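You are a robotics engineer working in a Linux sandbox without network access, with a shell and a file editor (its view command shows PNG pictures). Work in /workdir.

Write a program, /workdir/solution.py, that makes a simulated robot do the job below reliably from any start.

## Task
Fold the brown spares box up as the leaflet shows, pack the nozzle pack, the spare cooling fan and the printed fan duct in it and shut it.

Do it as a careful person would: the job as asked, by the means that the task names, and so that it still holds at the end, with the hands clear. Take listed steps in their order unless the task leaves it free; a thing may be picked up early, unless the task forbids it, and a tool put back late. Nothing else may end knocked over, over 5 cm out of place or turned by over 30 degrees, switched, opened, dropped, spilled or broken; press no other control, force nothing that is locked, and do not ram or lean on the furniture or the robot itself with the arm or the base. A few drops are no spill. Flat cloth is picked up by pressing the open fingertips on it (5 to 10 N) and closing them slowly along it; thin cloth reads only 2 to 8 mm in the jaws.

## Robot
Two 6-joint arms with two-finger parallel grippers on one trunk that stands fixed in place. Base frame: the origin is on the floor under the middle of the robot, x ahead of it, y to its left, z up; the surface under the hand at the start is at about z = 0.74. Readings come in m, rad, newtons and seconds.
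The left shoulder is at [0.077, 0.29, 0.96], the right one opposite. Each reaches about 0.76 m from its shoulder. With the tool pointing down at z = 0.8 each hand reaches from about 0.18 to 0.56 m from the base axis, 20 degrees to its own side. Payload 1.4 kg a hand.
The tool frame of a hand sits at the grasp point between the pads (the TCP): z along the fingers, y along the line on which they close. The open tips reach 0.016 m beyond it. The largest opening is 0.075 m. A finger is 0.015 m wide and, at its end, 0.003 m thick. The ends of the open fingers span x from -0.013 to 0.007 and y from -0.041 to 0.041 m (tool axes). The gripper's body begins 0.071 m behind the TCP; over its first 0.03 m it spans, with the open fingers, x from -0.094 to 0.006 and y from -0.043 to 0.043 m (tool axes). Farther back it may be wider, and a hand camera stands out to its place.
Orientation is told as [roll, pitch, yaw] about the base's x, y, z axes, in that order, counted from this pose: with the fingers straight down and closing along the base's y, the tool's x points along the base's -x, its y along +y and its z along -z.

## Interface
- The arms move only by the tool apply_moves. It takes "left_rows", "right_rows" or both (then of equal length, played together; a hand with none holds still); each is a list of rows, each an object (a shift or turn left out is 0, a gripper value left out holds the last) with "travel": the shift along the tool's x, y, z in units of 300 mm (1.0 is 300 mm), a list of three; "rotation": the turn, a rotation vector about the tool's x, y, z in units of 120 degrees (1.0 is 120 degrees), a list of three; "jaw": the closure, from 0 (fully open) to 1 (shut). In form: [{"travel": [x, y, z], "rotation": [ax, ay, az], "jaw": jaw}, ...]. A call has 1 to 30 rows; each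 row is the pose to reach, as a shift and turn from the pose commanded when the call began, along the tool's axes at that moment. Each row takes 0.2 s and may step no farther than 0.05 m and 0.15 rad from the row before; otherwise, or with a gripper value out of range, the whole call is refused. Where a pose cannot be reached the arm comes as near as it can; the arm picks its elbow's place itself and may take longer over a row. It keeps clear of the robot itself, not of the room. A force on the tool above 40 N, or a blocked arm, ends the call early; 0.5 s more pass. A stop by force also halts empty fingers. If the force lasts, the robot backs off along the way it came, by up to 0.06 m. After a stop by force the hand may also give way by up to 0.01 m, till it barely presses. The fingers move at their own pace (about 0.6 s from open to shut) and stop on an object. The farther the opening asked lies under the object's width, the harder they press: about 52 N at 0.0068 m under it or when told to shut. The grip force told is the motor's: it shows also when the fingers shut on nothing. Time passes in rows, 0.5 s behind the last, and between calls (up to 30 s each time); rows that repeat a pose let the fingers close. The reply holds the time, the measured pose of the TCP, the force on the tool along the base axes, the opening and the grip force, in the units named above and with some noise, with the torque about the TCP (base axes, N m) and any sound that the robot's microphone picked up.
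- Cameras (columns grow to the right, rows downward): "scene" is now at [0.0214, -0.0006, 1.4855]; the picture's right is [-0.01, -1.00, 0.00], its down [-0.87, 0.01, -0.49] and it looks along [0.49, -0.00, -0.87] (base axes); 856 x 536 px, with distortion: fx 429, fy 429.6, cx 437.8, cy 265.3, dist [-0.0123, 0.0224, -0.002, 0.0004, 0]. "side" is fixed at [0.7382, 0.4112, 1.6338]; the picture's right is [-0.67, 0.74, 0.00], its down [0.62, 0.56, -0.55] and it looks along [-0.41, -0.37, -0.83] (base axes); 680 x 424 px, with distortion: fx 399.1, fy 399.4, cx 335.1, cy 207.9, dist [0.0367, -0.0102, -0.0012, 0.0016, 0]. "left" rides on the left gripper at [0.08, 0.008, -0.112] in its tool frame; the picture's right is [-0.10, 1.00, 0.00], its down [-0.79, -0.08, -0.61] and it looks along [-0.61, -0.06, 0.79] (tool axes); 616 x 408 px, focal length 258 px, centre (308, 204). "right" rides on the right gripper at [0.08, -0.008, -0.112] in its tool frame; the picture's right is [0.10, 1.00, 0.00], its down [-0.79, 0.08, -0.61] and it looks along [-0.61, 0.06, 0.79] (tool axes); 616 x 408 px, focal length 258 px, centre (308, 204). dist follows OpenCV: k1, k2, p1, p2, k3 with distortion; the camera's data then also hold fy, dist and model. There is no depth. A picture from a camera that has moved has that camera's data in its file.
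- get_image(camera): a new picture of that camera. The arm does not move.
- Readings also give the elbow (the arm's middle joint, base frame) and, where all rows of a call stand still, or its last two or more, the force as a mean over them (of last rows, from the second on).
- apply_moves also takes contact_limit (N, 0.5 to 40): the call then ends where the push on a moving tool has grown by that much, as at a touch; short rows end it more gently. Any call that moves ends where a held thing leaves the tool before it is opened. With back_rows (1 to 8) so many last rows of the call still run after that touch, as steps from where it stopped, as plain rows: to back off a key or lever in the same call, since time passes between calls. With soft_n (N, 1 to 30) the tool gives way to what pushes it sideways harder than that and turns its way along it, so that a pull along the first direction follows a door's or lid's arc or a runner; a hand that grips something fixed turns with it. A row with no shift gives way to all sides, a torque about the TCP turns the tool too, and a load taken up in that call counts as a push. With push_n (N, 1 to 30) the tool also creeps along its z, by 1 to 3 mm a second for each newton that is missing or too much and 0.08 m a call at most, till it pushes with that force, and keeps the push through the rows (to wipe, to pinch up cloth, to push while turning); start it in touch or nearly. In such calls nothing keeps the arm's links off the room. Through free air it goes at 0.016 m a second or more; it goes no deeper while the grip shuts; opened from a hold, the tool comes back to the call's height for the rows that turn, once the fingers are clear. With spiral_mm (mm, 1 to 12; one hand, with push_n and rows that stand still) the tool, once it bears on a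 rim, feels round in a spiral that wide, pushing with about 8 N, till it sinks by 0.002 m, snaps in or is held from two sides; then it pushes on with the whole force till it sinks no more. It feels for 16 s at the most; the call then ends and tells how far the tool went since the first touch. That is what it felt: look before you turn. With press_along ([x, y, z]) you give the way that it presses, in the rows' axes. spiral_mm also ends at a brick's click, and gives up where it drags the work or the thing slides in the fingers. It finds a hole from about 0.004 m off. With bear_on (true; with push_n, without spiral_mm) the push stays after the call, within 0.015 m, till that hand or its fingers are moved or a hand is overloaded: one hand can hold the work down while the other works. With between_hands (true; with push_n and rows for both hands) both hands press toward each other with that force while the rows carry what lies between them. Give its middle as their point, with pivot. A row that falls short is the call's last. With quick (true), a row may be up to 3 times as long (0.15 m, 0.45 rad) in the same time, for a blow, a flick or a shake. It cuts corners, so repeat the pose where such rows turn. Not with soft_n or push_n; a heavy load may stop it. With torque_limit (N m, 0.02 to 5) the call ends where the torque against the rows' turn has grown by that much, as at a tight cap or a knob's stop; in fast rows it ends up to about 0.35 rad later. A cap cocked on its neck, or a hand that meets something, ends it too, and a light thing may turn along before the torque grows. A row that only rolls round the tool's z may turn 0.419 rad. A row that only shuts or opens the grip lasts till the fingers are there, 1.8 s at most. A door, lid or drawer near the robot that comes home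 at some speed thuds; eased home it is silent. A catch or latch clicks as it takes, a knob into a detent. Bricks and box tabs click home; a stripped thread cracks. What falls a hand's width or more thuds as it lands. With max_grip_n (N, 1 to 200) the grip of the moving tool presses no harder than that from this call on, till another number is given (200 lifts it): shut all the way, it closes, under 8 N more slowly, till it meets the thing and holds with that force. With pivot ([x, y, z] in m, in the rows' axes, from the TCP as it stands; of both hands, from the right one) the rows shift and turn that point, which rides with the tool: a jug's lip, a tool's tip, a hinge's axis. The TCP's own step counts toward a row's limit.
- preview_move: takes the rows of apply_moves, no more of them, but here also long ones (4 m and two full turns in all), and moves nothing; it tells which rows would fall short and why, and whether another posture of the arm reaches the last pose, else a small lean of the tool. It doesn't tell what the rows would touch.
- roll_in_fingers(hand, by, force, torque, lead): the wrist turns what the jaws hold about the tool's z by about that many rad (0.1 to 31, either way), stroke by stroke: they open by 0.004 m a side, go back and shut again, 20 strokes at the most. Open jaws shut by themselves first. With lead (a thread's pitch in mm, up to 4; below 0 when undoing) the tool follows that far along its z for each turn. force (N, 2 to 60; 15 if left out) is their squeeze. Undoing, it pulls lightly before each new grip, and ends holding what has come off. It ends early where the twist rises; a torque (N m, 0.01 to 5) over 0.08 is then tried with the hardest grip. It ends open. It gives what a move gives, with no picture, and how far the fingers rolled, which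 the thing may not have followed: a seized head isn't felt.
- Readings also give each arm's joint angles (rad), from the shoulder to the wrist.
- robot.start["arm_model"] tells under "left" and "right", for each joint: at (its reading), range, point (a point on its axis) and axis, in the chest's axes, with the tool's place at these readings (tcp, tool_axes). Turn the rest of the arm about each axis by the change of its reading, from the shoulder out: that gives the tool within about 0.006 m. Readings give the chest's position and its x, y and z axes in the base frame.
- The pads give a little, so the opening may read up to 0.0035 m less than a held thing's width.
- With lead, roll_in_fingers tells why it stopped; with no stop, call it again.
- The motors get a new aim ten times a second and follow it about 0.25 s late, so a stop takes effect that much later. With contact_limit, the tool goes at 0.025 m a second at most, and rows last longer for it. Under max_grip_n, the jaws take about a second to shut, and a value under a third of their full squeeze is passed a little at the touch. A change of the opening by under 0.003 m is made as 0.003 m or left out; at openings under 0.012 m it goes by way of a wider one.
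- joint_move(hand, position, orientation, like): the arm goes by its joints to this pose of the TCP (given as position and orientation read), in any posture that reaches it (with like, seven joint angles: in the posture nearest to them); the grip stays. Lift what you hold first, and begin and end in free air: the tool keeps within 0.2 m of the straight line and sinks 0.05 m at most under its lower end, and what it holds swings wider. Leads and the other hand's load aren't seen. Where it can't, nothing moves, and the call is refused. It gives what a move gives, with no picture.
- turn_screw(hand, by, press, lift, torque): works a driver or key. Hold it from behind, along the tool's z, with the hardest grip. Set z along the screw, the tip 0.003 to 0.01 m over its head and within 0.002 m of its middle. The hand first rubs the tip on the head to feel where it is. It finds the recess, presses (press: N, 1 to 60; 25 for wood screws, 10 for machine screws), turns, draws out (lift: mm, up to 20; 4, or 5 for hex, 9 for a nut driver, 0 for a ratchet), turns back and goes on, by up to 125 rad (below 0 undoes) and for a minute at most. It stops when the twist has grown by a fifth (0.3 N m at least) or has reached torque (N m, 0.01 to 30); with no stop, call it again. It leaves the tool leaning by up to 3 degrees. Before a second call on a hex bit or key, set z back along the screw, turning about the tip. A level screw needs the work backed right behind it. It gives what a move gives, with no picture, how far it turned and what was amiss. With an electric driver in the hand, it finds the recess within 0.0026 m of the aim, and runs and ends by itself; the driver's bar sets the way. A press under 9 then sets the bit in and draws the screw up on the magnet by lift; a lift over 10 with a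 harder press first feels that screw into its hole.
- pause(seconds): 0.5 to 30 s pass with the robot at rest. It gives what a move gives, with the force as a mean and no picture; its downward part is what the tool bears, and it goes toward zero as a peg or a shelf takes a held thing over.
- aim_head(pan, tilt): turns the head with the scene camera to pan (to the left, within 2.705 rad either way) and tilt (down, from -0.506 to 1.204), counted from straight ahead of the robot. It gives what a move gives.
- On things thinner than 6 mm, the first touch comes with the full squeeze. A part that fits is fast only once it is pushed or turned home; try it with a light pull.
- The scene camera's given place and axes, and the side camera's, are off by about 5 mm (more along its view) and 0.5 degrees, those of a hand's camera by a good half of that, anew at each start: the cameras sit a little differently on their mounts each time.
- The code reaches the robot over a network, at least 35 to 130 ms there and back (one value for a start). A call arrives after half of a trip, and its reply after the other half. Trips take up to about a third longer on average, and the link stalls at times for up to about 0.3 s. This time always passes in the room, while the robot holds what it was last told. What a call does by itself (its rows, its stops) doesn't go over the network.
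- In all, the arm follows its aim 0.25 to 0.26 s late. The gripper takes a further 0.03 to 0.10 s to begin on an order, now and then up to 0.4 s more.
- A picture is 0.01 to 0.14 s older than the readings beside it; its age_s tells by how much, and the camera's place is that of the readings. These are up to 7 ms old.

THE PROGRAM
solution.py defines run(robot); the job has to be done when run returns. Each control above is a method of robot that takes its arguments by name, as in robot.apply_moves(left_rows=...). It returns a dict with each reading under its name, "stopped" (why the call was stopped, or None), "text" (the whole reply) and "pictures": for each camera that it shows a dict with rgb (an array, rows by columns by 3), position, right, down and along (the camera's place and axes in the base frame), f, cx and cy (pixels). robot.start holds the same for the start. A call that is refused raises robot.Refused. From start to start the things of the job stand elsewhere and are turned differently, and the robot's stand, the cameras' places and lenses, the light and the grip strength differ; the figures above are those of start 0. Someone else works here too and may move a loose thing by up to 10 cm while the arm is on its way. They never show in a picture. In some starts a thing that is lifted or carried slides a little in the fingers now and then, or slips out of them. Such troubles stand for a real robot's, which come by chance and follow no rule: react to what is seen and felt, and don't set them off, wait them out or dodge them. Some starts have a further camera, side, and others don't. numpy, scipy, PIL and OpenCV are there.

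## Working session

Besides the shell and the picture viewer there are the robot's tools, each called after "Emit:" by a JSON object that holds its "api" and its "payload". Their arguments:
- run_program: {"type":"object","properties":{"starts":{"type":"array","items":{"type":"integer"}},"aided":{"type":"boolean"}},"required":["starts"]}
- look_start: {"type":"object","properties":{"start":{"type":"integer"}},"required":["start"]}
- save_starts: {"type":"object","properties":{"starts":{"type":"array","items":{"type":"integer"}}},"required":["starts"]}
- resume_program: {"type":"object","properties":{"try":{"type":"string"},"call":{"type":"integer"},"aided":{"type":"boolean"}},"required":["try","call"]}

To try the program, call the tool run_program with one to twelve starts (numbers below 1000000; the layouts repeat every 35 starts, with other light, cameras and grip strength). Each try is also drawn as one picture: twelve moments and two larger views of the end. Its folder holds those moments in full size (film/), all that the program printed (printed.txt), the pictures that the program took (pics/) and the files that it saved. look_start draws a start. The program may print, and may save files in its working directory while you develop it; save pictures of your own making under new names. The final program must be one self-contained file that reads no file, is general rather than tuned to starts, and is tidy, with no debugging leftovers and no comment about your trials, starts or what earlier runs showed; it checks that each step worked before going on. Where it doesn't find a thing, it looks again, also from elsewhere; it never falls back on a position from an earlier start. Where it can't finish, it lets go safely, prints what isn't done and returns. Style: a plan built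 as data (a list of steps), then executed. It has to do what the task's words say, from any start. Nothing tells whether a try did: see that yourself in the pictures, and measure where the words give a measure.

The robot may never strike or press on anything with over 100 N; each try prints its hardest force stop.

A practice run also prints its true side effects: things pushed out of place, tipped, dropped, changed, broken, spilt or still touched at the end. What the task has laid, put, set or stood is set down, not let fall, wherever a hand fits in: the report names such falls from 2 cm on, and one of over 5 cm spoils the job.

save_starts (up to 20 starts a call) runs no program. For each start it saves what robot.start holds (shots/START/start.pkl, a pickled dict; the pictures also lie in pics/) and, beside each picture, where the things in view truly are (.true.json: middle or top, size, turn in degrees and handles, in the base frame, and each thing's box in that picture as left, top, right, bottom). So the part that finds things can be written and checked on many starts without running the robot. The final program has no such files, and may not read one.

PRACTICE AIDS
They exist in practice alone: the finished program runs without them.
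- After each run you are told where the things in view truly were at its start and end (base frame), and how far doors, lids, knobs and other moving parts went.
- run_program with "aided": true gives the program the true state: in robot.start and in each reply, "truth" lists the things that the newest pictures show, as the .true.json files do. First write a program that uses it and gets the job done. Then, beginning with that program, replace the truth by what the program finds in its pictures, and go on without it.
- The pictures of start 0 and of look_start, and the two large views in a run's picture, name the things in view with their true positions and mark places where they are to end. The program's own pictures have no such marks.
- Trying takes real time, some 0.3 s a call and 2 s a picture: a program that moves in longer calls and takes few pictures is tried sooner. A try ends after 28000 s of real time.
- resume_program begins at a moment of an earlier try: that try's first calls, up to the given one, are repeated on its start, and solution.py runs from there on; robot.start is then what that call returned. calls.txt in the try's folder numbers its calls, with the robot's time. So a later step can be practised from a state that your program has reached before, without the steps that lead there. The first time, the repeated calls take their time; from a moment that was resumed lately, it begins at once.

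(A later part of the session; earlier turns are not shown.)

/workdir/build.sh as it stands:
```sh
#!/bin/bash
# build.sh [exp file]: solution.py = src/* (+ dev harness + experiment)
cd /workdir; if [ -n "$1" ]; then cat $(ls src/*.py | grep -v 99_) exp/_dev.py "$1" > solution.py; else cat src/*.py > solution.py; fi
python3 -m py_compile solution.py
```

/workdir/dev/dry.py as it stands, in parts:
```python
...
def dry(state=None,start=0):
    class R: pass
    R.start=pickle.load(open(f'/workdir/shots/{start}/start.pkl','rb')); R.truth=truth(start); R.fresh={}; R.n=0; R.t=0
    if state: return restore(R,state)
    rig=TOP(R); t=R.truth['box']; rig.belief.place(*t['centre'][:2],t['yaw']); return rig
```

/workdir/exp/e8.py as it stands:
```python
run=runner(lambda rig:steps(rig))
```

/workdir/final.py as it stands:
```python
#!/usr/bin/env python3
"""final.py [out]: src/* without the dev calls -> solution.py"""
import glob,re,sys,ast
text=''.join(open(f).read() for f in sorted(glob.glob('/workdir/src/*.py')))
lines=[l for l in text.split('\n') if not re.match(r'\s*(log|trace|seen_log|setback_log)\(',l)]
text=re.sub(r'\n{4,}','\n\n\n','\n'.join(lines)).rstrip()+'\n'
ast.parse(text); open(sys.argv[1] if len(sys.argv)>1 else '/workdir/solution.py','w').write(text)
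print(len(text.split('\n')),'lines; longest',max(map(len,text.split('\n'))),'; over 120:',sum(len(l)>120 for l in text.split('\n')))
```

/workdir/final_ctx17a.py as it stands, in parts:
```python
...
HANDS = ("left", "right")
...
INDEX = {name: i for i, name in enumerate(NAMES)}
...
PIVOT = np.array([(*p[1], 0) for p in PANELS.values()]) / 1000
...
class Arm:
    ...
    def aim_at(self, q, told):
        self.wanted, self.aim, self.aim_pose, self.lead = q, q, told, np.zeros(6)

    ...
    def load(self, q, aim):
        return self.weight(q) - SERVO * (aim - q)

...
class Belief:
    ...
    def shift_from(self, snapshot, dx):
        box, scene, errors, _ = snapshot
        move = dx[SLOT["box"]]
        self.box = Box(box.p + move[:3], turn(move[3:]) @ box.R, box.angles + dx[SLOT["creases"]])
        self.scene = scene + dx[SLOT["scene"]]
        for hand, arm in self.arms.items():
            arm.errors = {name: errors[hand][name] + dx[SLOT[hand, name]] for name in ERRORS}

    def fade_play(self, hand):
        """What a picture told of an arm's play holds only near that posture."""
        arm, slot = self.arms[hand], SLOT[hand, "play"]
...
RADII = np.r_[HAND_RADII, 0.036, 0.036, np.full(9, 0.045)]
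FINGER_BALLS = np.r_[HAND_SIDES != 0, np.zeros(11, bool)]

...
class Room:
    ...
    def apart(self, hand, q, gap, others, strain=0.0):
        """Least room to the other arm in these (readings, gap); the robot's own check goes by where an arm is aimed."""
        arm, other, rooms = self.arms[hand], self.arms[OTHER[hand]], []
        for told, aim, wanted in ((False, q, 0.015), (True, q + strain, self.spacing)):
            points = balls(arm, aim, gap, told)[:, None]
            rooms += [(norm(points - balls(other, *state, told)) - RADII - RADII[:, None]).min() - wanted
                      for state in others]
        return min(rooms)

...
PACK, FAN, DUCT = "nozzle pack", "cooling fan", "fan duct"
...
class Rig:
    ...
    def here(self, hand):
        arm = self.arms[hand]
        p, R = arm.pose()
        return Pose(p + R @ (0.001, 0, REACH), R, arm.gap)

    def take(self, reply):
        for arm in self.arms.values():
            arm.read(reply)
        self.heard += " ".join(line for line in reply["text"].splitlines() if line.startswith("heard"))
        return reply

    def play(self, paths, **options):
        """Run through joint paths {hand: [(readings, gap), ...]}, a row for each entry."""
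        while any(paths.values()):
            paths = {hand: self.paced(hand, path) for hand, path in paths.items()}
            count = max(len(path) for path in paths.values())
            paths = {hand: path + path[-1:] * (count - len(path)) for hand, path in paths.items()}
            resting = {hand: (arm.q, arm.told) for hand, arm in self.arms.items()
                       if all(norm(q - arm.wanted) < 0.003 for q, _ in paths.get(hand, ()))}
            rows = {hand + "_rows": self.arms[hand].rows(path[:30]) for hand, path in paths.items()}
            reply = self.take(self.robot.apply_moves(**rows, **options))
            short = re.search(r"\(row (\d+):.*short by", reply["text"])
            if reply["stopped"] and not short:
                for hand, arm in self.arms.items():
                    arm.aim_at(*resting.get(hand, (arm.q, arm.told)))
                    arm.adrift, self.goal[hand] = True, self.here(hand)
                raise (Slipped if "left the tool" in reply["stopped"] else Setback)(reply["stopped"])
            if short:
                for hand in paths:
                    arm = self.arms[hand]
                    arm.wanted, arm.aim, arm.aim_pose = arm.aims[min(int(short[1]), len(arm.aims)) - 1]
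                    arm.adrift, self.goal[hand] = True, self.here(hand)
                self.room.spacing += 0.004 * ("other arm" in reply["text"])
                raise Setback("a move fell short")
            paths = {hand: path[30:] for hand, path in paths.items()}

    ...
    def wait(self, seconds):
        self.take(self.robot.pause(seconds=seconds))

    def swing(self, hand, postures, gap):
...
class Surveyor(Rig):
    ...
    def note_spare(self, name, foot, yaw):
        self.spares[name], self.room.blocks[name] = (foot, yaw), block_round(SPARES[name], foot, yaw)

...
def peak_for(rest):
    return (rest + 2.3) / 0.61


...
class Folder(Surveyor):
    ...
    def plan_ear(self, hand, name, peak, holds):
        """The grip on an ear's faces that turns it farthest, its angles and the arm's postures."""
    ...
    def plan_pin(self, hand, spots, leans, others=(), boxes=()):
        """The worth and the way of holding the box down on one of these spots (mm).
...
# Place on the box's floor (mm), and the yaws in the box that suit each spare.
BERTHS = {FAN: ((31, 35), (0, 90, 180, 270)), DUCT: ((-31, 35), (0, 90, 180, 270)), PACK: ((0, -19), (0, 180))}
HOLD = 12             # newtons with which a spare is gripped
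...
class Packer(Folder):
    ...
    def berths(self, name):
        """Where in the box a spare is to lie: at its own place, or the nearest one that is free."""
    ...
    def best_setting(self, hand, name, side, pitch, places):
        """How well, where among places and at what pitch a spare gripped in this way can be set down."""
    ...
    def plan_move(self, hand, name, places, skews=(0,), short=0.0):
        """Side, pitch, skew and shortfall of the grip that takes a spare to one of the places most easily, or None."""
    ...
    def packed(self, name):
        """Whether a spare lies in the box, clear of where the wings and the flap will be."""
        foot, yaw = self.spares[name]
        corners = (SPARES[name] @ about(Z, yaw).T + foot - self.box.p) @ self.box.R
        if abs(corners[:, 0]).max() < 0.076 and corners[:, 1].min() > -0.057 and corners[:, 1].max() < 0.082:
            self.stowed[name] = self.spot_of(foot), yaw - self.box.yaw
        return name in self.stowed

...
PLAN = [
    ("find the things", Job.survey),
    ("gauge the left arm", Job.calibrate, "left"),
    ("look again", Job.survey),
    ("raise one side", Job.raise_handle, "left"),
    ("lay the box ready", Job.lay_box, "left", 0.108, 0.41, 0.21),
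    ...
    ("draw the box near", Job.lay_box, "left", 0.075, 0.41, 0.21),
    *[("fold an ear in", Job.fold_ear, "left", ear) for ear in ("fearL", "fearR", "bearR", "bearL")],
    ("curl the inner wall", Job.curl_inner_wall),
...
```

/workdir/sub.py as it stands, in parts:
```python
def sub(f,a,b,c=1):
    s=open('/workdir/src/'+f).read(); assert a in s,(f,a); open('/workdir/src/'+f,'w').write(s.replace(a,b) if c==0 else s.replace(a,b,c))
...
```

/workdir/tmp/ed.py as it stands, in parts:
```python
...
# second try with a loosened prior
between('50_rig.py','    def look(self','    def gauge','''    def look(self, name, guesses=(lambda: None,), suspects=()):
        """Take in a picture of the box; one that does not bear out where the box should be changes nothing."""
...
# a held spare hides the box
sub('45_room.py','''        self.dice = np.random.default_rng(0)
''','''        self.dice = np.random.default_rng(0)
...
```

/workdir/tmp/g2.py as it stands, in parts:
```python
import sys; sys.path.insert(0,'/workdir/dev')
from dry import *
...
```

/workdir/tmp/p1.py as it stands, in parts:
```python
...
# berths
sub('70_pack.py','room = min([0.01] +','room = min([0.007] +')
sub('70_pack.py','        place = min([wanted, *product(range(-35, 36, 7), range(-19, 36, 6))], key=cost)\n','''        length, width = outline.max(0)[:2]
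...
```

Emit:
{"api": "resume_program", "payload": {"try": "108_start223", "call": 196}}

```text
start 223: the program crashed; ended at 526 s after 264 calls; force stops 0; side effects: none; picture: runs/113_start223/film.png
truly, at the start (base frame, m): brown spares box middle [0.393, 0.241, 0.741], turned -25.0 degrees; nozzle pack middle [0.499, -0.198, 0.758], turned 173.0 degrees; brown spares box inside top [0.393, 0.242, 0.743], turned -25.0 degrees; spare cooling fan middle [0.521, -0.029, 0.759], turned 173.0 degrees; printed fan duct middle [0.51, -0.113, 0.759], turned 173.0 degrees; brown spares box wall top middle [0.341, 0.131, 0.741], turned to -0.0 degrees (shut 90.0, open 0.0); brown spares box inner wall middle [0.33, 0.106, 0.741], turned to 0.0 degrees (shut 90.0, open 0.0); brown spares box front wall middle [0.353, 0.156, 0.741], turned to -0.0 degrees (shut 90.0, open 0.0); brown spares box left front ear middle [0.252, 0.202, 0.741], turned to -0.0 degrees (shut 90.0, open 0.0); brown spares box left side middle [0.292, 0.288, 0.741], turned to -0.0 degrees (shut 90.0, open 0.0); brown spares box right front ear middle [0.453, 0.108, 0.741], turned to -0.0 degrees (shut 90.0, open 0.0); brown spares box right side middle [0.493, 0.194, 0.741], turned to -0.0 degrees (shut 90.0, open 0.0); brown spares box back wall middle [0.432, 0.326, 0.741], turned to -0.0 degrees (shut 90.0, open 0.0); brown spares box left back ear middle [0.332, 0.372, 0.741], turned to 0.0 degrees (shut 90.0, open 0.0); brown spares box right back ear middle [0.533, 0.278, 0.741], turned to 0.0 degrees (shut 90.0, open 0.0); brown spares box lid middle [0.47, 0.406, 0.741], turned to -0.0 degrees (shut 90.0, open 0.0)
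truly, at the end (base frame, m): brown spares box middle [0.407, 0.216, 0.742], turned 1.0 degrees; nozzle pack middle [0.499, -0.198, 0.758], turned 173.0 degrees; brown spares box inside top [0.407, 0.218, 0.743], turned 1.0 degrees; spare cooling fan middle [0.521, -0.029, 0.759], turned 173.0 degrees; printed fan duct middle [0.51, -0.113, 0.759], turned 173.0 degrees; brown spares box right front ear middle [0.502, 0.123, 0.766], turned to -11.8 degrees (shut 90.0, open 0.0); brown spares box inner wall middle [0.409, 0.076, 0.76], turned to 48.4 degrees (shut 90.0, open 0.0); brown spares box wall top middle [0.408, 0.095, 0.742], turned to 1.1 degrees (shut 90.0, open 0.0); brown spares box front wall middle [0.408, 0.123, 0.741], turned to 0.0 degrees (shut 90.0, open 0.0); brown spares box right side middle [0.495, 0.217, 0.766], turned to 87.2 degrees (shut 90.0, open 0.0); brown spares box left front ear middle [0.349, 0.151, 0.768], turned to 92.0 degrees (shut 90.0, open 0.0); brown spares box right back ear middle [0.499, 0.31, 0.766], turned to -11.9 degrees (shut 90.0, open 0.0); brown spares box left side middle [0.319, 0.215, 0.766], turned to 86.1 degrees (shut 90.0, open 0.0); spares order board middle [0.511, -0.108, 0.744], turned 173.0 degrees; brown spares box back wall middle [0.406, 0.31, 0.742], turned to -0.1 degrees (shut 90.0, open 0.0); brown spares box left back ear middle [0.315, 0.308, 0.766], turned to -4.7 degrees (shut 90.0, open 0.0)
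truly, parts that move: brown spares box wall top turns from 90 (shut) to 0 (open) degrees: -0 at the start, -0 to 1.1 on the way, 1.1 at the end; brown spares box inner wall turns from 90 (shut) to 0 (open) degrees: 0 at the start, 0 to 48.4 on the way, 48.4 at the end; brown spares box front wall turns from 90 (shut) to 0 (open) degrees: -0 at the start, -0 to -0 on the way, 0 at the end; brown spares box left front ear turns from 90 (shut) to 0 (open) degrees: -0 at the start, -0 to 92 on the way, 92 at the end; brown spares box left side turns from 90 (shut) to 0 (open) degrees: -0 at the start, -0 to 86.1 on the way, 86.1 at the end; brown spares box right front ear turns from 90 (shut) to 0 (open) degrees: -0 at the start, -11.8 to -0 on the way, -11.8 at the end; brown spares box right side turns from 90 (shut) to 0 (open) degrees: -0 at the start, -0 to 87.2 on the way, 87.2 at the end; brown spares box back wall turns from 90 (shut) to 0 (open) degrees: -0 at the start, -0.1 to -0 on the way, -0.1 at the end
['left_position: [0.4964, 0.1019, 0.8283]', 'left_finger_gap: 0.0416', 'left_joint angles: [0.34, 0.798, 0.0, 1.325, 0.97, 1.567, 1.97]', 'right_position: [0.3305, 0.0845, 0.955]', 'right_finger_gap: 0.0', 'right_joint angles: [1.016, 0.396, 0.0, 1.513, 0.763, 1.489, -1.222]', 'right hand out of reach, approached as far as the arm can: row 9 (row 9: the arm would meet the other arm; short by 0.011 m and 0.035 rad)']
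every row is in reach
every row is in reach
right hand would fall short: row 1 (row 1: the arm would meet the other arm; short by 0.013 m and 0.297 rad; no clear posture reaches the last pose from here; it does with the tool turned by [0.0, 0.244, 0.087] rad about the base axes)
Traceback (most recent call last):
  File "solution.py", line 2642, in run
    raise RuntimeError("probe only")
RuntimeError: probe only
```

```bash
cd /workdir && cp final_ctx17a.py solution.py && find . -name pv.pkl; cat > tmp/pv_an.py <<'E'
import pickle,glob,numpy as np,runpy
G=runpy.run_path('final_ctx17a.py')
data,oq,og,ag,model=pickle.load(open(glob.glob('runs/113_start223/**/pv.pkl',recursive=True)[0],'rb'))
H=G['HAND_BALLS'];n=len(H)
def nm(i):
    if i>=n: return ['w5','w5b','f0','f1','f2','f3','f4','f5','u1','u2','u3'][i-n]
    if G['HAND_SIDES'][i]: return 'fin'
    return {n-1:'stalk',n-2:'stalk',n-3:'cam',n-4:'motorB',n-5:'motorA'}.get(i,'body')
from collections import defaultdict
t=defaultdict(lambda:([],[]))
for q,txt,D in data:
    i,j=np.unravel_index(D.argmin(),D.shape)
    t[nm(i),nm(j)]['other arm' in txt].append(round(D.min()*1000))
for k,(ok,bad) in t.items(): print(k,'ok',sorted(ok)[:8],len(ok),'bad',sorted(bad)[::-1][:10],len(bad))
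E
python3 tmp/pv_an.py
```

```text
./runs/113_start223/pv.pkl
('body', 'f3') ok [7, 12, 30, 33, 38, 39, 43, 45] 10 bad [48, 41, 41, 17, 12, 7, 6, -4] 8
('w5', 'f3') ok [4, 7, 10, 21, 23, 25, 25, 25] 38 bad [43, 40, 40, 36, 35, 34, 32, 31, 29, 26] 31
('w5', 'f2') ok [4, 8, 10, 12, 13, 14, 16, 16] 29 bad [6, 2, 1, -1, -4, -5] 6
('body', 'f2') ok [6, 12, 13, 17, 19, 22, 22, 28] 14 bad [12] 1
('w5', 'u1') ok [26, 41, 43, 45, 50] 5 bad [25, 22, 15, 14, 8, 6] 6
('cam', 'cam') ok [13, 13, 15, 20, 24, 25, 28, 29] 15 bad [] 0
('w5', 'f1') ok [18, 27] 2 bad [17, 11, 4] 3
('cam', 'body') ok [26, 37, 38] 3 bad [] 0
('f0', 'f3') ok [] 0 bad [1] 1
('w5', 'f5') ok [] 0 bad [28, 6, 2] 3
('body', 'f1') ok [11, 19, 25, 33, 40, 47] 6 bad [] 0
('body', 'u1') ok [35] 1 bad [35, 29, 23, 13] 4
('body', 'body') ok [39, 45] 2 bad [28] 1
('cam', 'motorB') ok [17] 1 bad [] 0
('w5', 'f4') ok [29, 34, 36, 36, 37, 41, 42, 43] 10 bad [41, 35, 32, 32, 31, 30, 27, 26, 25, 24] 27
('body', 'f4') ok [] 0 bad [48, 36, 31, 30, 27, 0, -2] 7
('f0', 'f4') ok [] 0 bad [17, 16, 13, 7, -3] 5
('w5', 'u2') ok [22, 27, 31, 31, 33] 5 bad [12] 1
('fin', 'f3') ok [] 0 bad [13] 1
('fin', 'body') ok [26] 1 bad [] 0
('body', 'motorB') ok [] 0 bad [13] 1
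('fin', 'f1') ok [22] 1 bad [] 0
('f0', 'f2') ok [8, 30] 2 bad [] 0
('w5', 'f0') ok [] 0 bad [11] 1
('body', 'cam') ok [4, 33, 48] 3 bad [] 0
('body', 'stalk') ok [42] 1 bad [] 0
('f0', 'u1') ok [49] 1 bad [-2] 1
('cam', 'stalk') ok [6] 1 bad [] 0
('w5', 'body') ok [28] 1 bad [] 0
```

```bash
cd /workdir && cat >> tmp/pv_an.py <<'E'
from scipy.optimize import minimize
names=sorted({nm(i) for i in range(n+11)});idx=np.array([names.index(nm(i)) for i in range(n+11)])
K=len(names)
M=np.array([[[D[np.ix_(idx==a,idx==b)].min() for b in range(K)] for a in range(K)] for _,_,D in data])*1000
y=np.array(['other arm' in t for _,t,_ in data])
def room(e): return (M-e[:,None]-e[None,:]).reshape(len(M),-1).min(1)
def loss(e):
    r=room(e); return np.logaddexp(0,np.where(y,r,-r)/4).sum()+0.002*(e**2).sum()
r=minimize(loss,np.zeros(K),method='Powell')
print({k:round(v) for k,v in zip(names,r.x)},r.fun)
rr=room(r.x);print('bad',np.sort(rr[y])[::-1][:12].round(),'ok',np.sort(rr[~y])[:12].round())
for ex in ({'f3':12,'f4':25,'f5':25,'u1':20},{'f3':20,'f4':30,'f5':30,'u1':20}):
    e=np.array([ex.get(k,0) for k in names],float);rr=room(e)-12;print('bad',np.sort(rr[y])[::-1][:12].round(),'ok',np.sort(rr[~y])[:12].round())
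E
python3 tmp/pv_an.py | tail -4
```

```text
{'body': 13, 'cam': -15, 'f0': 11, 'f1': 3, 'f2': -6, 'f3': 0, 'f4': 29, 'f5': 0, 'fin': -2, 'motorA': 0, 'motorB': 0, 'stalk': 0, 'u1': 19, 'u2': 0, 'u3': 0, 'w5': 6, 'w5b': 0} 69.70058567479282
bad [10.  9.  8.  6.  6.  6.  6.  5.  4.  3.  3.  2.] ok [-8. -8. -6. -6. -6. -6. -5. -5. -4. -3. -2. -1.]
bad [16. 13. 11. 11.  9.  6.  5.  5.  4.  4.  3.  3.] ok [-20. -17. -17. -15. -14. -14. -12. -10.  -8.  -8.  -8.  -7.]
bad [16.  8.  6.  6.  5.  4.  2.  1.  1.  0. -1. -1.] ok [-28. -25. -25. -23. -22. -22. -20. -18. -16. -15. -15. -13.]
```

```bash
cd /workdir && cat > exp/probe2.py <<'E'
def run(robot):
    print(robot.start["stopped"],[l for l in robot.start["text"].split("\n") if not l.startswith(("chest","head","left_ft","right_","left_el"))])
    r=robot.pause(seconds=1); print(r["left_position"],r["left_contact_force"],r["stopped"])
    raise RuntimeError("probe only")
E
cp exp/probe2.py solution.py; sed -n '364,660p' src/60_fold.py | grep -v "^ *trace(\|^ *log("
```

```text
    def unpin(self, hand):
        there = self.goal[hand].changed(force=(0, 0, 0))
        self.follow(0.005, **{hand: [there, there.changed(0.02 * Z), there.changed(0.03 * Z - 0.04 * there.R[:, 2])]})

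    def staple(self, hand):
        """Push the front wall upright with one finger, roll its inner wall down with the other and squeeze them."""
        wall = min(self.box["front"], 60)

        def poses(finger, lean, pitch):
            crease, out = Crease(self.box, "front", -15), []
            for w in (wall - 12, wall, 65, 77, 89):
                tilt, over = np.interp(w, (53, 89), (38, 28)), np.interp(w, (53, 89), (0.008, 0.012))
                tip = crease.at(55.6, w, -1.4) - over * crease.way(max(w, 90 - tilt))
                out.append(Pose(tip, crease.astride(90 - tilt, finger, pitch), 0.034, -finger))
            for top, inner, reach, tilt, gap, inward, down in ((0, 112, 29, 28, 0.035, 2, 2),
                                                               (0, 128, 33, (28 + lean) / 2, 0.034, 1, 5),
                                                               (20, 132, 36, lean, 0.023, 0, 7)):
                tip = self.box.folded(front=89, top=top, inner=inner).at(-15, -124.7 - reach, -1.4, on="inner")
                R = crease.astride(90 - tilt, finger, pitch)
                out.append(Pose(tip, R, gap, finger, self.box.R @ (0, inward, -down)))
            out.append(Pose(crease.at(18, 90, 3), R, 0.008, force=-4 * Z))
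            return [out[0].changed(0.06 * crease.way(52))] + out

        way = max(product((1, -1), (0, 10, 20), (-45, -35)),
                  key=lambda w: min(self.ease(hand, poses(*w)), 0.3) - w[1] / 100)
        self.go(hand, poses(*way)[0].changed(gap=0.05))
        self.look(hand)
        stroke = poses(*way)
        self.belief.unsettle("front", "top", "inner")
        self.follow(**{hand: stroke[:2]})
        for pose in stroke[2:-4]:
            self.insist(hand, pose, 4, 0.003)
        self.follow(0.002, **{hand: stroke[-4:-2]})
        self.wait(1)
        self.follow(0.002, **{hand: stroke[-2:]})
        self.follow(0.003, bite=0.009, **{hand: [stroke[-1]] * 3})
        self.wait(3)
        self.unpin(OTHER[hand])
        loose = stroke[-1].changed(-0.004 * Z, gap=0.014, force=(0, 0, 0))
        self.follow(0.002, **{hand: [self.here(hand).changed(gap=0.014), loose]})
        self.belief.expect(3, sideL=89, sideR=89, fearL=90, fearR=90)
        self.belief.expect(4, **STAPLED)

    def press_ridge(self, hand):
        """Press the top of the roll down with the slanted edge of the shut fingers."""
        other = self.arms[OTHER[hand]]

        def pose(along, heading, lean):
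            toward = self.box.R @ (cos(heading), sin(heading), 0)
            R = tool_axes(-Z * cos(lean) - toward * sin(lean), camera=-toward)
            return Pose(self.box.at(along, -63.5, 54), R, 0.0)

        def worth(way):
            postures, margins = self.rehearse(hand, [pose(*way)], ("front", "top", "inner", "fearL", "fearR"))
            if not postures:
                return -1
            strain = self.arms[hand].straining(postures[0], pose(*way).tip, -33 * Z, np.zeros(3))
            apart = self.room.apart(hand, postures[0], 0.0, [(other.q, other.gap)], strain)
            room = min(self.room.clearance(hand, postures[0], 0.0), apart + 0.042, 0.03)
            return min(margins[0], 0.3) + 20 * room - way[0] / 1000

        way = max(product((55, 62, 69), range(50, 131, 20), (22,)), key=worth)
        there = pose(*way)
        back = there.changed(0.025 * Z + 0.04 * self.box.R[:, 1])
        holder, holding = OTHER[hand], self.goal[OTHER[hand]]

        def land():
            self.look(hand, self.guesses([ROLL, STAPLED]))
            self.belief.unsettle(*ROLL)
            spot = pose(*way)
            self.follow(0.004, **{hand: spot.changed(0.012 * Z)})
            spot = spot.changed((spot.tip - self.here(hand).tip) * (1, 1, 0) * self.arms[hand].adrift)
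            self.follow(0.004, **{hand: [spot.changed(0.012 * Z), spot.changed(-0.002 * Z)]})
            return spot

        def land_again():
            here = self.here(hand).changed(0.003 * self.box.R[:, 1], gap=0.0)
            for stop in (here, here.changed((back.tip[2] - here.tip[2]) * Z + 0.01 * self.box.R[:, 1]), back):
                self.persist(hand, stop, 0.004)
            self.belief.loosen(0.004, 1.5)
            return land()

        def astray(inward=0.005):
            off = (self.here(hand).tip - pose(*way).tip) @ self.box.R
            return off[1] > inward or off[2] < -0.014

        def press(push):
            for force in (push,) if self.goal[hand].force.any() else (8, 15, push):
                if not astray():
                    self.persist(hand, there.changed(-0.003 * Z, force=-force * Z), 0.003)
            self.wait(2)

        def close(gap):
            self.persist(holder, holding.changed(gap=gap), 0.002, 5)

        self.go(hand, back)
        there = land()
        press(22)
        for gap, push in ((0.0103, 26), (0.0095, 26), (0.0087, 28), (0.0079, 28), (0.0095, 32), (0.0087, 32)):
            if astray():
                close(0.014)
                there = land_again()
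                press(22)
            close(gap)
            press(push)
            if "click" in self.heard:
                close(0.016)
                if astray(0.003):
                    there = land_again()
                press(30)
                break
        away = back.changed(self.box.R @ (0, 0.07, 0.04))
        self.follow(0.003, **{hand: [there, there.changed(0.012 * Z), back, away]})
        free = self.here(holder).changed(gap=0.03)
        if "click" not in self.heard:
            free = free.changed(-0.014 * self.box.R[:, 1], gap=OPEN)
        self.follow(0.004, **{holder: [free] * 3 + [free.changed(0.06 * Z)]})

    def lift_lid(self, hand):
        """Lift the lid by its flap, so that the back wall's crease gives and a finger finds room behind the lid."""
        flap = self.box["flap"]
        if self.box["back"] > 22:
            return

        def stages(steepest):
            ways = np.linspace((self.box["back"], self.box["lid"]), (steepest - flap + 6, 6), 6)
            return [self.box.folded(back=b, lid=l, flap=min(flap, steepest - b - l)) for b, l in ways]

        def poses(steepest, *grip):
            return [held(box, "flap", *grip, CARD) for box in stages(steepest)]

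        def worth(way):
            return min(self.ease(hand, poses(*way), moved_by("back")), 0.25) + way[0] / 300 - abs(way[2] + 90) / 500

        steepest, *grip = max(product((125, 115), [(0, 272), (-30, 272)], (-90, -75, -60, -105), (1, -1)), key=worth)
        postures = self.rehearse(hand, poses(steepest, *grip), moved_by("back"))[0]
        self.pin(OTHER[hand], [(0, -5, 1.4), (30, -10, 1.4), (-30, -10, 1.4)], 12, (-20, -30), postures[-1:])

        def pose(box, gap=0.0, back=0.0):
            there = held(box, "flap", *grip, gap)
            return there.changed(-back * there.R[:, 2])

        self.go(hand, pose(self.box, 0.024, 0.035))
        self.look(hand)
        way = stages(steepest)
        self.belief.unsettle("back", "lid")
        self.grip_card(hand, pose(way[0], 0.024), pose(way[0]))
        self.follow(**{hand: [pose(box) for box in way[1:]]})
        self.wait(SETTING)
        rest = self.box.folded(back=rest_angle(way[-1]["back"]) - 6, lid=0)
        self.follow(**{hand: [pose(way[-2]), pose(rest)]})
        self.follow(**{hand: [pose(rest, 0.045)] * 3 + [pose(rest, 0.045, 0.04)]})
        self.unpin(OTHER[hand])
        self.belief.expect(6, back=rest["back"], lid=0, flap=flap)
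        self.look(hand)
        if self.box["back"] < 20:
            raise Setback("the lid does not stay lifted")

    def sweep(self, hand, last):
        """Push the lid from behind till the back wall stands and the lid's crease is at the last angle."""
        back, lid = self.box["back"], min(self.box["lid"], last - 10)
        lever = np.interp(lid, (30, 45), (1, 0.4))      # a lid bent too far would catch its wings on the ears
        course = [(back, lid, 105 * lever), ((back + 90) / 2, lid + 3 * lever, 100 * lever),
                  (88, lid + 8 * lever, 80 * lever), (90, max(lid + 8, min(last - 8, 42)), 52), (88, last, 46)]

        def poses(finger, pitch):
            out = []
            for k, (b, l, reach) in enumerate(course):
                reach = min(reach, (40 + 49 * cos(b)) / max(sin(b + l - 90), 0.1))    # rear finger behind the box
                tip = self.box.folded(back=b, lid=l).at(0, 118.1 + reach, -1.4, on="lid")
                R = Crease(self.box, "back").astride(np.interp(b + l, (40, 110), (40, 48)), finger, pitch)
                out.append(Pose(tip, R, 0.062 if k < 4 else 0.055, finger))
            behind = out[0].changed(self.box.R @ (0, 0.035, 0))
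            return [behind.changed(self.box.R @ (0, 0.02, 0.04)), behind] + out

        way = max(product((1, -1), (0, -15, -30)),
                  key=lambda w: min(self.ease(hand, poses(*w), moved_by("back")), 0.3) + w[1] / 300)
        postures = self.rehearse(hand, poses(*way), moved_by("back"))[0]
        self.pin(OTHER[hand], [(0, -64.3, 50.4)], 10, (-45, -40), postures[-1:],
                 [self.box.folded(back=88, lid=angle) for angle in (last - 15, last)])
        self.go(hand, poses(*way)[0])
        stroke = poses(*way)
        self.belief.unsettle("back", "lid")
        self.follow(**{hand: stroke[:4]})
        for pose in stroke[4:]:
            miss = self.insist(hand, pose, 4)
            if norm(miss) > 0.018:
                raise Setback("the lid does not give way")
        self.belief.expect(2, back=88)
        self.belief.expect(6, lid=last)

    def stand_lid(self, hand):
        self.sweep(hand, 38)
        self.wait(SETTING)
        here = self.goal[hand].changed(force=(0, 0, 0))
        self.follow(**{hand: here.changed(self.box.R @ (0, 0.13, 0.02))})
        self.unpin(OTHER[hand])
        self.belief.expect(6, back=47, lid=20)
        self.view(hand)
        self.look(hand)
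        if self.box["back"] < 38:
            raise Setback("the back wall does not stay up")

    def tuck_flap(self, hand):
        """Push the flap's edge in over the front wall with the side of the fingers; the other hand shuts the lid."""
        pusher = OTHER[hand]
        out, block = self.goal[hand].changed(force=(0, 0, 0)), self.goal[pusher]

        def pitched(y, z, lean, pitch):
            return Pose(self.box.at(0, y, z), self.box.R @ about(X, lean) @ about(Y, pitch) @ DOWN, 0.0)

        paddle = partial(pitched, pitch=max((0, -10, -20, -30), key=lambda pitch: pitch / 300 + min(
            self.ease(hand, [pitched(-100, 70, 15, pitch), pitched(-55, 63, 15, pitch)]), 0.25)))

        def cradle(lid, forward, down):
            tip = self.box.folded(back=89, lid=lid).at(0, 162, -1.4, on="lid")
            return block.changed(tip=tip, force=self.box.R @ (0, -forward, -down))

        def lid_angle():
            tip = self.here(pusher).by(block.finger).tip - Crease(self.box, "lid").origin
            return np.degrees(np.arctan2(norm(tip[:2] @ self.box.R[:2, 1:2]), tip[2] - CARD / 2))

        def feed(deeper, firmness):
            """Push the edge in with this depth (mm) and force (N) to spare; returns whether the lid then goes down."""
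            self.follow(0.003, **{pusher: cradle(66, 0.5, 2.5), hand: paddle(-88, 74, 15)})
            for y, z, push in ((-72, 68, 1), (deeper - 61, 64, 1.5)):
                self.follow(0.003, **{pusher: cradle(66, push, 2.5)})
                self.insist(hand, paddle(y, z, 17), 5, 0.003)
            self.insist(hand, paddle(deeper - 60, 57, 17), 5, 0.003)
            rubbing = self.goal[hand].changed(force=self.goal[hand].force + firmness * self.box.R[:, 1])
            for down in (5, 7, 9, 12, 15, 18):
                self.follow(0.003, **{pusher: cradle(72, 1.5, down), hand: rubbing})
                self.follow(0.004, **{hand: [rubbing.changed(self.box.R[:, 0] * by) for by in (0.012, -0.012, 0)]})
                if lid_angle() > 79:
                    return True
                if (rubbing.tip - self.here(hand).tip) @ self.box.R[:, 1] > 0.008:
                    break
            self.follow(0.003, **{pusher: cradle(56, 0.5, 1)})
            self.follow(0.003, **{hand: paddle(-100, 70, 15)})
            return False

        self.follow(0.005, **{pusher: cradle(66, 0.5, 2.5)})
        self.follow(0.005, **{hand: [out, out.changed(self.box.R @ (0, -0.03, 0.012)), paddle(-100, 70, 15)]})
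        with suppress(Setback):
            self.look(hand)
        self.belief.unsettle("back", "lid")
        if not any(feed(*spare) for spare in ((0, 1), (2.5, 2), (5, 3))):
            raise Setback("the flap does not go in")
        self.follow(0.004, **{hand: paddle(-92, 66, 25), pusher: cradle(82, 0, 6)})
        for down in (6, 8, 10, 12):
            self.persist(pusher, cradle(90, 0, down), 0.002)
            if lid_angle() > 89:
                break
        self.wait(SETTING)
        free = self.here(pusher).by(block.finger)
        for pose in (free, free.changed(0.004 * Z, gap=OPEN), free.changed(self.box.R @ (0, 0.05, 0.04), gap=OPEN)):
            self.persist(pusher, pose, 0.003)
```

Emit:
{"api": "resume_program", "payload": {"try": "108_start223", "call": 92}}

```text
start 223: the program crashed; ended at 236 s after 1 calls; force stops 0; side effects: spares box left side is still touched; picture: runs/114_start223/film.png
truly, at the start (base frame, m): brown spares box middle [0.393, 0.241, 0.741], turned -25.0 degrees; nozzle pack middle [0.499, -0.198, 0.758], turned 173.0 degrees; brown spares box inside top [0.393, 0.242, 0.743], turned -25.0 degrees; spare cooling fan middle [0.521, -0.029, 0.759], turned 173.0 degrees; printed fan duct middle [0.51, -0.113, 0.759], turned 173.0 degrees; brown spares box wall top middle [0.341, 0.131, 0.741], turned to -0.0 degrees (shut 90.0, open 0.0); brown spares box inner wall middle [0.33, 0.106, 0.741], turned to 0.0 degrees (shut 90.0, open 0.0); brown spares box front wall middle [0.353, 0.156, 0.741], turned to -0.0 degrees (shut 90.0, open 0.0); brown spares box left front ear middle [0.252, 0.202, 0.741], turned to -0.0 degrees (shut 90.0, open 0.0); brown spares box left side middle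 [0.292, 0.288, 0.741], turned to -0.0 degrees (shut 90.0, open 0.0); brown spares box right front ear middle [0.453, 0.108, 0.741], turned to -0.0 degrees (shut 90.0, open 0.0); brown spares box right side middle [0.493, 0.194, 0.741], turned to -0.0 degrees (shut 90.0, open 0.0); brown spares box back wall middle [0.432, 0.326, 0.741], turned to -0.0 degrees (shut 90.0, open 0.0); brown spares box left back ear middle [0.332, 0.372, 0.741], turned to 0.0 degrees (shut 90.0, open 0.0); brown spares box right back ear middle [0.533, 0.278, 0.741], turned to 0.0 degrees (shut 90.0, open 0.0); brown spares box lid middle [0.47, 0.406, 0.741], turned to -0.0 degrees (shut 90.0, open 0.0)
truly, at the end (base frame, m): brown spares box middle [0.41, 0.245, 0.741], turned -1.0 degrees; nozzle pack middle [0.499, -0.198, 0.758], turned 173.0 degrees; brown spares box inside top [0.41, 0.247, 0.743], turned -1.0 degrees; spare cooling fan middle [0.521, -0.029, 0.759], turned 173.0 degrees; printed fan duct middle [0.51, -0.113, 0.759], turned 173.0 degrees; brown spares box left side middle [0.321, 0.246, 0.766], turned to 84.5 degrees (shut 90.0, open 0.0); brown spares box left front ear middle [0.32, 0.151, 0.766], turned to 0.3 degrees (shut 90.0, open 0.0); brown spares box left back ear middle [0.322, 0.339, 0.766], turned to 0.0 degrees (shut 90.0, open 0.0); brown spares box front wall middle [0.409, 0.151, 0.742], turned to 0.3 degrees (shut 90.0, open 0.0); brown spares box back wall middle [0.411, 0.339, 0.741], turned to 0.0 degrees (shut 90.0, open 0.0); brown spares box wall top middle [0.408, 0.123, 0.742], turned to -0.0 degrees (shut 90.0, open 0.0); brown spares box inner wall middle [0.408, 0.096, 0.742], turned to -0.0 degrees (shut 90.0, open 0.0); brown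 spares box right side middle [0.501, 0.244, 0.766], turned to 78.0 degrees (shut 90.0, open 0.0); brown spares box left lid wing middle [0.311, 0.431, 0.742], turned to 0.1 degrees (shut 90.0, open 0.0); brown spares box right back ear middle [0.507, 0.336, 0.764], turned to -10.0 degrees (shut 90.0, open 0.0); brown spares box right front ear middle [0.505, 0.149, 0.764], turned to -9.9 degrees (shut 90.0, open 0.0)
truly, parts that move: brown spares box wall top turns from 90 (shut) to 0 (open) degrees: -0 at the start, -0 to -0 on the way, -0 at the end; brown spares box inner wall turns from 90 (shut) to 0 (open) degrees: 0 at the start, 0 to 0 on the way, -0 at the end; brown spares box front wall turns from 90 (shut) to 0 (open) degrees: -0 at the start, -0 to 0.3 on the way, 0.3 at the end; brown spares box left front ear turns from 90 (shut) to 0 (open) degrees: -0 at the start, -0 to 0.3 on the way, 0.3 at the end; brown spares box left side turns from 90 (shut) to 0 (open) degrees: -0 at the start, -0 to 84.5 on the way, 84.5 at the end; brown spares box right front ear turns from 90 (shut) to 0 (open) degrees: -0 at the start, -9.9 to -0 on the way, -9.9 at the end; brown spares box right side turns from 90 (shut) to 0 (open) degrees: -0 at the start, -0 to 78 on the way, 78 at the end; brown spares box back wall turns from 90 (shut) to 0 (open) degrees: -0 at the start, -0 to -0 on the way, 0 at the end
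stopped (left hand): the arm was blocked; the commanded pose is now the measured one ['t: 233.9', 'left_position: [0.3185, 0.249, 0.7631]', 'left_orientation: [0.855, -0.054, 1.588]', 'left_contact_force: [2.7, -0.9, -0.1]', 'left_mean force: [-5.49, -1.19, 24.52]', 'left_finger_gap: 0.0373', 'left_grip_force: 2.4', 'left_joint angles: [0.028, 1.059, 0.0, 1.473, 1.466, 1.571, 1.641]', 'stops so far: 1', 'stopped (left hand): the arm was blocked; the commanded pose is now the measured one']
[0.3202, 0.248, 0.7649] [-4.8, 1.1, 9.3] None
Traceback (most recent call last):
  File "solution.py", line 4, in run
    raise RuntimeError("probe only")
RuntimeError: probe only
```

```bash
cd /workdir && cp final_ctx17a.py solution.py && cat > tmp/p.py <<'E'
from sub import *
sub('50_rig.py','''                for hand, arm in self.arms.items():
                    arm.aim_at(*resting.get(hand, (arm.q, arm.told)))
                    arm.adrift, self.goal[hand] = True, self.here(hand)
                raise (Slipped if "left the tool" in reply["stopped"] else Setback)(reply["stopped"])
''','''                raise self.stopped(reply["stopped"], resting)
''')
sub('50_rig.py','''    def play(self, paths, **options):''','''    def stopped(self, why, resting):
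        """The setback of a stop, which commands each arm to be where it was then; resting holds earlier readings."""
        for hand, arm in self.arms.items():
            arm.aim_at(*resting[hand] if hand in resting and f"({hand} hand)" not in why else (arm.q, arm.told))
            arm.adrift, self.goal[hand] = True, self.here(hand)
        return (Slipped if "left the tool" in why else Setback)(why)

    def play(self, paths, **options):''')
sub('50_rig.py','''        self.take(self.robot.pause(seconds=seconds))
''','''        resting = {hand: (arm.q, arm.told) for hand, arm in self.arms.items()}
        why = self.take(self.robot.pause(seconds=seconds))["stopped"]
        if why:
            raise self.stopped(why, {hand: resting[hand] for hand in HANDS if f"({hand} hand)" not in why})
''')
sub('50_rig.py','''            arm.aim_at(*resting[hand] if hand in resting and f"({hand} hand)" not in why else (arm.q, arm.told))''','''            arm.aim_at(*resting.get(hand, (arm.q, arm.told)))''')
sub('45_room.py','''FINGER_BALLS =''','''WARY_RADII = RADII + np.r_[np.zeros(len(RADII) - 6), 0.015, 0.028, 0.025, 0.02, 0, 0]    # the robot's own reckoning
FINGER_BALLS =''')
sub('45_room.py','''        for told, aim, wanted in ((False, q, 0.015), (True, q + strain, self.spacing)):''','''        for told, aim, radii, wanted in ((False, q, RADII, 0.015), (True, q + strain, WARY_RADII, self.spacing)):''')
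sub('45_room.py','''- RADII - RADII[:, None]).min() - wanted''','''- radii - radii[:, None]).min() - wanted''')
sub('70_pack.py','''BERTHS = {FAN: ((31, 35), (0, 90, 180, 270)), DUCT: ((-31, 35), (0, 90, 180, 270)), PACK: ((0, -19), (0, 180))}''','''BERTHS = {PACK: ((0, -19), (0, 180)), FAN: ((31, 35), (0, 90, 180, 270)), DUCT: ((-31, 35), (0, 90, 180, 270))}''')
E
PYTHONPATH=. python3 tmp/p.py; cat dev/dry.py; sed -n '/^def steps/,$p' exp/_dev.py; grep -n -A6 "^SPARES" src/*.py; ls runs | tail -75 | tr '\n' ' '; ls runs/103_start*/ | head -40 | tr '\n' ' '
```

```text
"""dry run: kinematics only. usage: from dry import *; rig=dry('028:R') or dry(start=5)"""
import sys,pickle,json,glob,shutil,os,time
shutil.copy('/workdir/solution.py','/workdir/tmp/sol.py'); sys.path.insert(0,'/workdir/tmp')
import sol
from sol import *
def _play(self,paths,**k):
    for h,p in paths.items():
        a=self.arms[h]; a.rows(self.paced(h,p)); a.adrift=False; a.q=a.wanted.copy(); a.aim=a.q.copy(); a.gap=max(p[-1][1],0.03 if getattr(self,'carrying',None) else 0.002); a.told=a.chain(a.q)[:2]
Rig.play=_play; Rig.look=lambda s,n,g=(lambda:None,),suspects=(),share=0:g[0](); Rig.wait=lambda s,t:None
sol.cheat=lambda *a:None; sol.log=lambda *a:print(*a); sol.trace=lambda *a:None; sol.snap=lambda *a:None; sol.mark=lambda *a:None; sol.show=lambda *a:None
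def truth(s):
    T={}
    for f in glob.glob(f'/workdir/shots/{s}/pics/*.true.json'):
        d=json.load(open(f))
        for t in (d if isinstance(d,list) else d.get('things',d)):
            n=TRUTH.get(t['name'].replace('brown spares box','').strip())
            if n: T[n]=t
    return T
def dry(state=None,start=0):
    class R: pass
    R.start=pickle.load(open(f'/workdir/shots/{start}/start.pkl','rb')); R.truth=truth(start); R.fresh={}; R.n=0; R.t=0
    if state: return restore(R,state)
    rig=TOP(R); t=R.truth['box']; rig.belief.place(*t['centre'][:2],t['yaw']); return rig
def steps(rig,first=0,last=99):
    for k,step in list(enumerate(PLAN))[first:last+1]:
        log(f'-- {k} {step[0]} @{rig.robot.n}')
        if not carry_out(rig,*step): log('GAVE UP'); snap(rig); return
        mark(rig,str(k))
    log('ALL DONE')
src/47_find.py:15:SPARES = {PACK: cuboid(58, 38, 18), FAN: cuboid(40, 40, 20),
src/47_find.py-16-          DUCT: prism(whole([(21, -22), (14, 8), (14, 22)]), (5, 20, 20, 20, 20, 5))}
src/47_find.py-17-ALIKE = {PACK: 180, FAN: 90, DUCT: 360}       # degrees of turn after which a spare looks the same
src/47_find.py-18-
src/47_find.py-19-
src/47_find.py-20-def block_round(solid, foot, yaw):
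src/47_find.py-21-    return foot + Z * solid[:, 2].max() / 2, about(Z, yaw), np.ptp(solid, axis=0) / 2
094_start113 094_start114 094_start115 094_start116 094_start117 094_start118 094_start119 094_start120 094_start121 095_start115 096_start115 097_start115 097_start118 097_start122 097_start123 097_start124 097_start126 097_start127 097_start129 097_start130 097_start131 097_start132 097_start133 098_start122 099_start122 099_start134 099_start135 099_start136 099_start137 099_start138 099_start139 099_start140 099_start141 099_start142 099_start143 099_start144 100_start122 101_start122 102_start122 103_start122 104_start200 104_start201 104_start202 104_start203 104_start204 104_start205 104_start206 104_start207 104_start208 104_start209 104_start210 104_start211 105_start205 105_start206 105_start209 106_start206 107_start209 108_start212 108_start213 108_start214 108_start215 108_start216 108_start217 108_start218 108_start219 108_start220 108_start221 108_start222 108_start223 109_start223 110_start223 111_start223 112_start223 113_start223 114_start223 calls.txt film film.png log.txt mark_12.pkl mark_13.pkl mark_14.pkl ov pics printed.txt solution.py 
```

```bash
cd /workdir && ./build.sh exp/e8.py && cat > tmp/d1.py <<'E'
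import sys; sys.path.insert(0,'/workdir/dev')
from dry import *
from multiprocessing import Pool
K=[k for k,s in enumerate(PLAN) if s[0].startswith('pack')][0]-1
E=[k for k,s in enumerate(PLAN) if s[0].startswith('fold an ear')][0]
def one(run):
    sol.log=lambda *a:None
    out=run+' '
    try:
        for order in ((FAN,DUCT,PACK),(PACK,FAN,DUCT)):
            rig=dry(f'{run}:{K}',0)
            for name in order:
                rig.room.blocks.pop(name,None)
                b=rig.berths(name); g=rig.plan_move('right',name,b)
                if g:
                    w,c,p=rig.best_setting('right',name,g[0],g[1],b)
                    out+=f'{name[-4:]} h{(BERTHS[name][1][c]+g[0])%360:3d} p{p:3d} {w:.2f} '
                else: c=0; out+=f'{name[-4:]} ---none------- '
                rig.note_spare(name,*b[c]); rig.packed(name)
            out+='| '
        for k,ear in enumerate(("fearL","fearR","bearR","bearL")):
            for wary in (0,1):
                rig=dry(f'{run}:{E+k-1}',0); keep=sol.WARY_RADII
                if not wary: sol.WARY_RADII=sol.RADII
                sx=np.sign(PIVOT[INDEX[ear],0]); holds=[(-sx * 55, -92, 1.4), (-sx * 72, -100, 1.4)], (-35, -45, -20)
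                grip,angles,post=rig.plan_ear('left',ear,peak_for(92),holds)
                out+='%.2f'%rig.plan_pin('right',*holds,post[::3])[0]+'/ '[wary]
                sol.WARY_RADII=keep
    except Exception as e: out+=repr(e)
    return out
runs=[r.split('/')[-1] for r in sorted(glob.glob('/workdir/runs/099_*'))]
print(K,E)
with Pool(4) as p:
    for o in p.imap(one,runs): print(o,flush=True)
E
time OMP_NUM_THREADS=1 python3 tmp/d1.py; cp final_ctx17a.py solution.py
```

```text
24 11
099_start122 FileNotFoundError(2, 'No such file or directory')
099_start134  fan h 90 p-45 1.20 duct h 90 p-30 1.20 pack h 90 p-30 1.20 | pack h 90 p-30 1.20  fan h 90 p-45 1.20 duct h 90 p-30 1.20 | 0.34/0.34 0.53/0.53 0.67/0.67 0.65/0.65 
099_start135  fan h 90 p-45 1.20 duct h 90 p-30 1.20 pack h 90 p-30 1.20 | pack h 90 p-30 1.20  fan h 90 p-45 1.20 duct h 90 p-30 1.20 | 0.51/0.51 0.48/0.48 0.65/0.65 0.64/0.64 
099_start136  fan h 90 p-45 1.20 duct h 90 p-30 1.20 pack h 90 p-30 1.20 | pack h 90 p-30 1.20  fan h 90 p-45 1.20 duct h 90 p-30 1.20 | 0.42/0.42 0.49/0.49 0.65/0.65 0.64/0.64 
099_start137  fan h 90 p-45 1.20 duct h 90 p-30 1.20 pack h 90 p-30 1.20 | pack h 90 p-30 1.20  fan h 90 p-45 1.20 duct h 90 p-30 1.20 | 0.42/0.42 0.53/0.53 0.66/0.66 0.63/0.63 
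099_start138  fan h 90 p-45 1.20 duct h 90 p-30 1.20 pack h 90 p-30 1.20 | pack h 90 p-30 1.20  fan h 90 p-45 1.20 duct h 90 p-30 1.20 | 0.30/0.30 0.56/0.56 0.67/0.67 0.64/0.64 
099_start139  fan h 90 p-45 1.20 duct h 90 p-30 1.20 pack h 90 p-30 1.20 | pack h 90 p-30 1.20  fan h 90 p-45 1.20 duct h 90 p-30 1.20 | 0.41/0.41 0.55/0.55 0.67/0.67 0.67/0.67 
099_start140  fan h 90 p-30 1.17 duct h 90 p-30 1.20 pack h 90 p-15 1.20 | pack h 90 p-15 1.20  fan h 90 p-30 1.17 duct h 90 p-30 1.20 | 0.50/0.50 0.48/0.48 0.66/0.66 0.61/0.61 
099_start141  fan h 90 p-45 1.20 duct h 90 p-30 1.20 pack h 90 p-30 1.20 | pack h 90 p-30 1.20  fan h 90 p-45 1.20 duct h 90 p-30 1.20 | 0.52/0.52 0.39/0.39 0.67/0.67 0.66/0.66 
099_start142  fan h 90 p-45 1.20 duct h 90 p-30 1.20 pack h 90 p-30 1.20 | pack h 90 p-30 1.20  fan h 90 p-45 1.20 duct h 90 p-30 1.20 | 0.31/0.31 0.52/0.52 0.65/0.65 0.61/0.61 
099_start143  fan h 90 p-45 1.20 duct h 90 p-30 1.20 pack h 90 p-30 1.20 | pack h 90 p-30 1.20  fan h 90 p-45 1.20 duct h 90 p-30 1.20 | 0.37/0.37 0.53/0.53 0.67/0.67 0.64/0.64 
099_start144  fan h 90 p-45 1.20 duct h 90 p-30 1.20 pack h 90 p-30 1.20 | pack h 90 p-30 1.20  fan h 90 p-45 1.20 duct h 90 p-30 1.20 | 0.42/0.42 0.48/0.48 0.65/0.65 0.64/0.64 
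real	6m8.687s
user	12m5.105s
sys	0m0.208s
```

```bash
cd /workdir && ./final.py && python3 tmp/unused.py
```

```text
2454 lines; longest 120 ; over 120: 0
def run 2446
undefined set()
```

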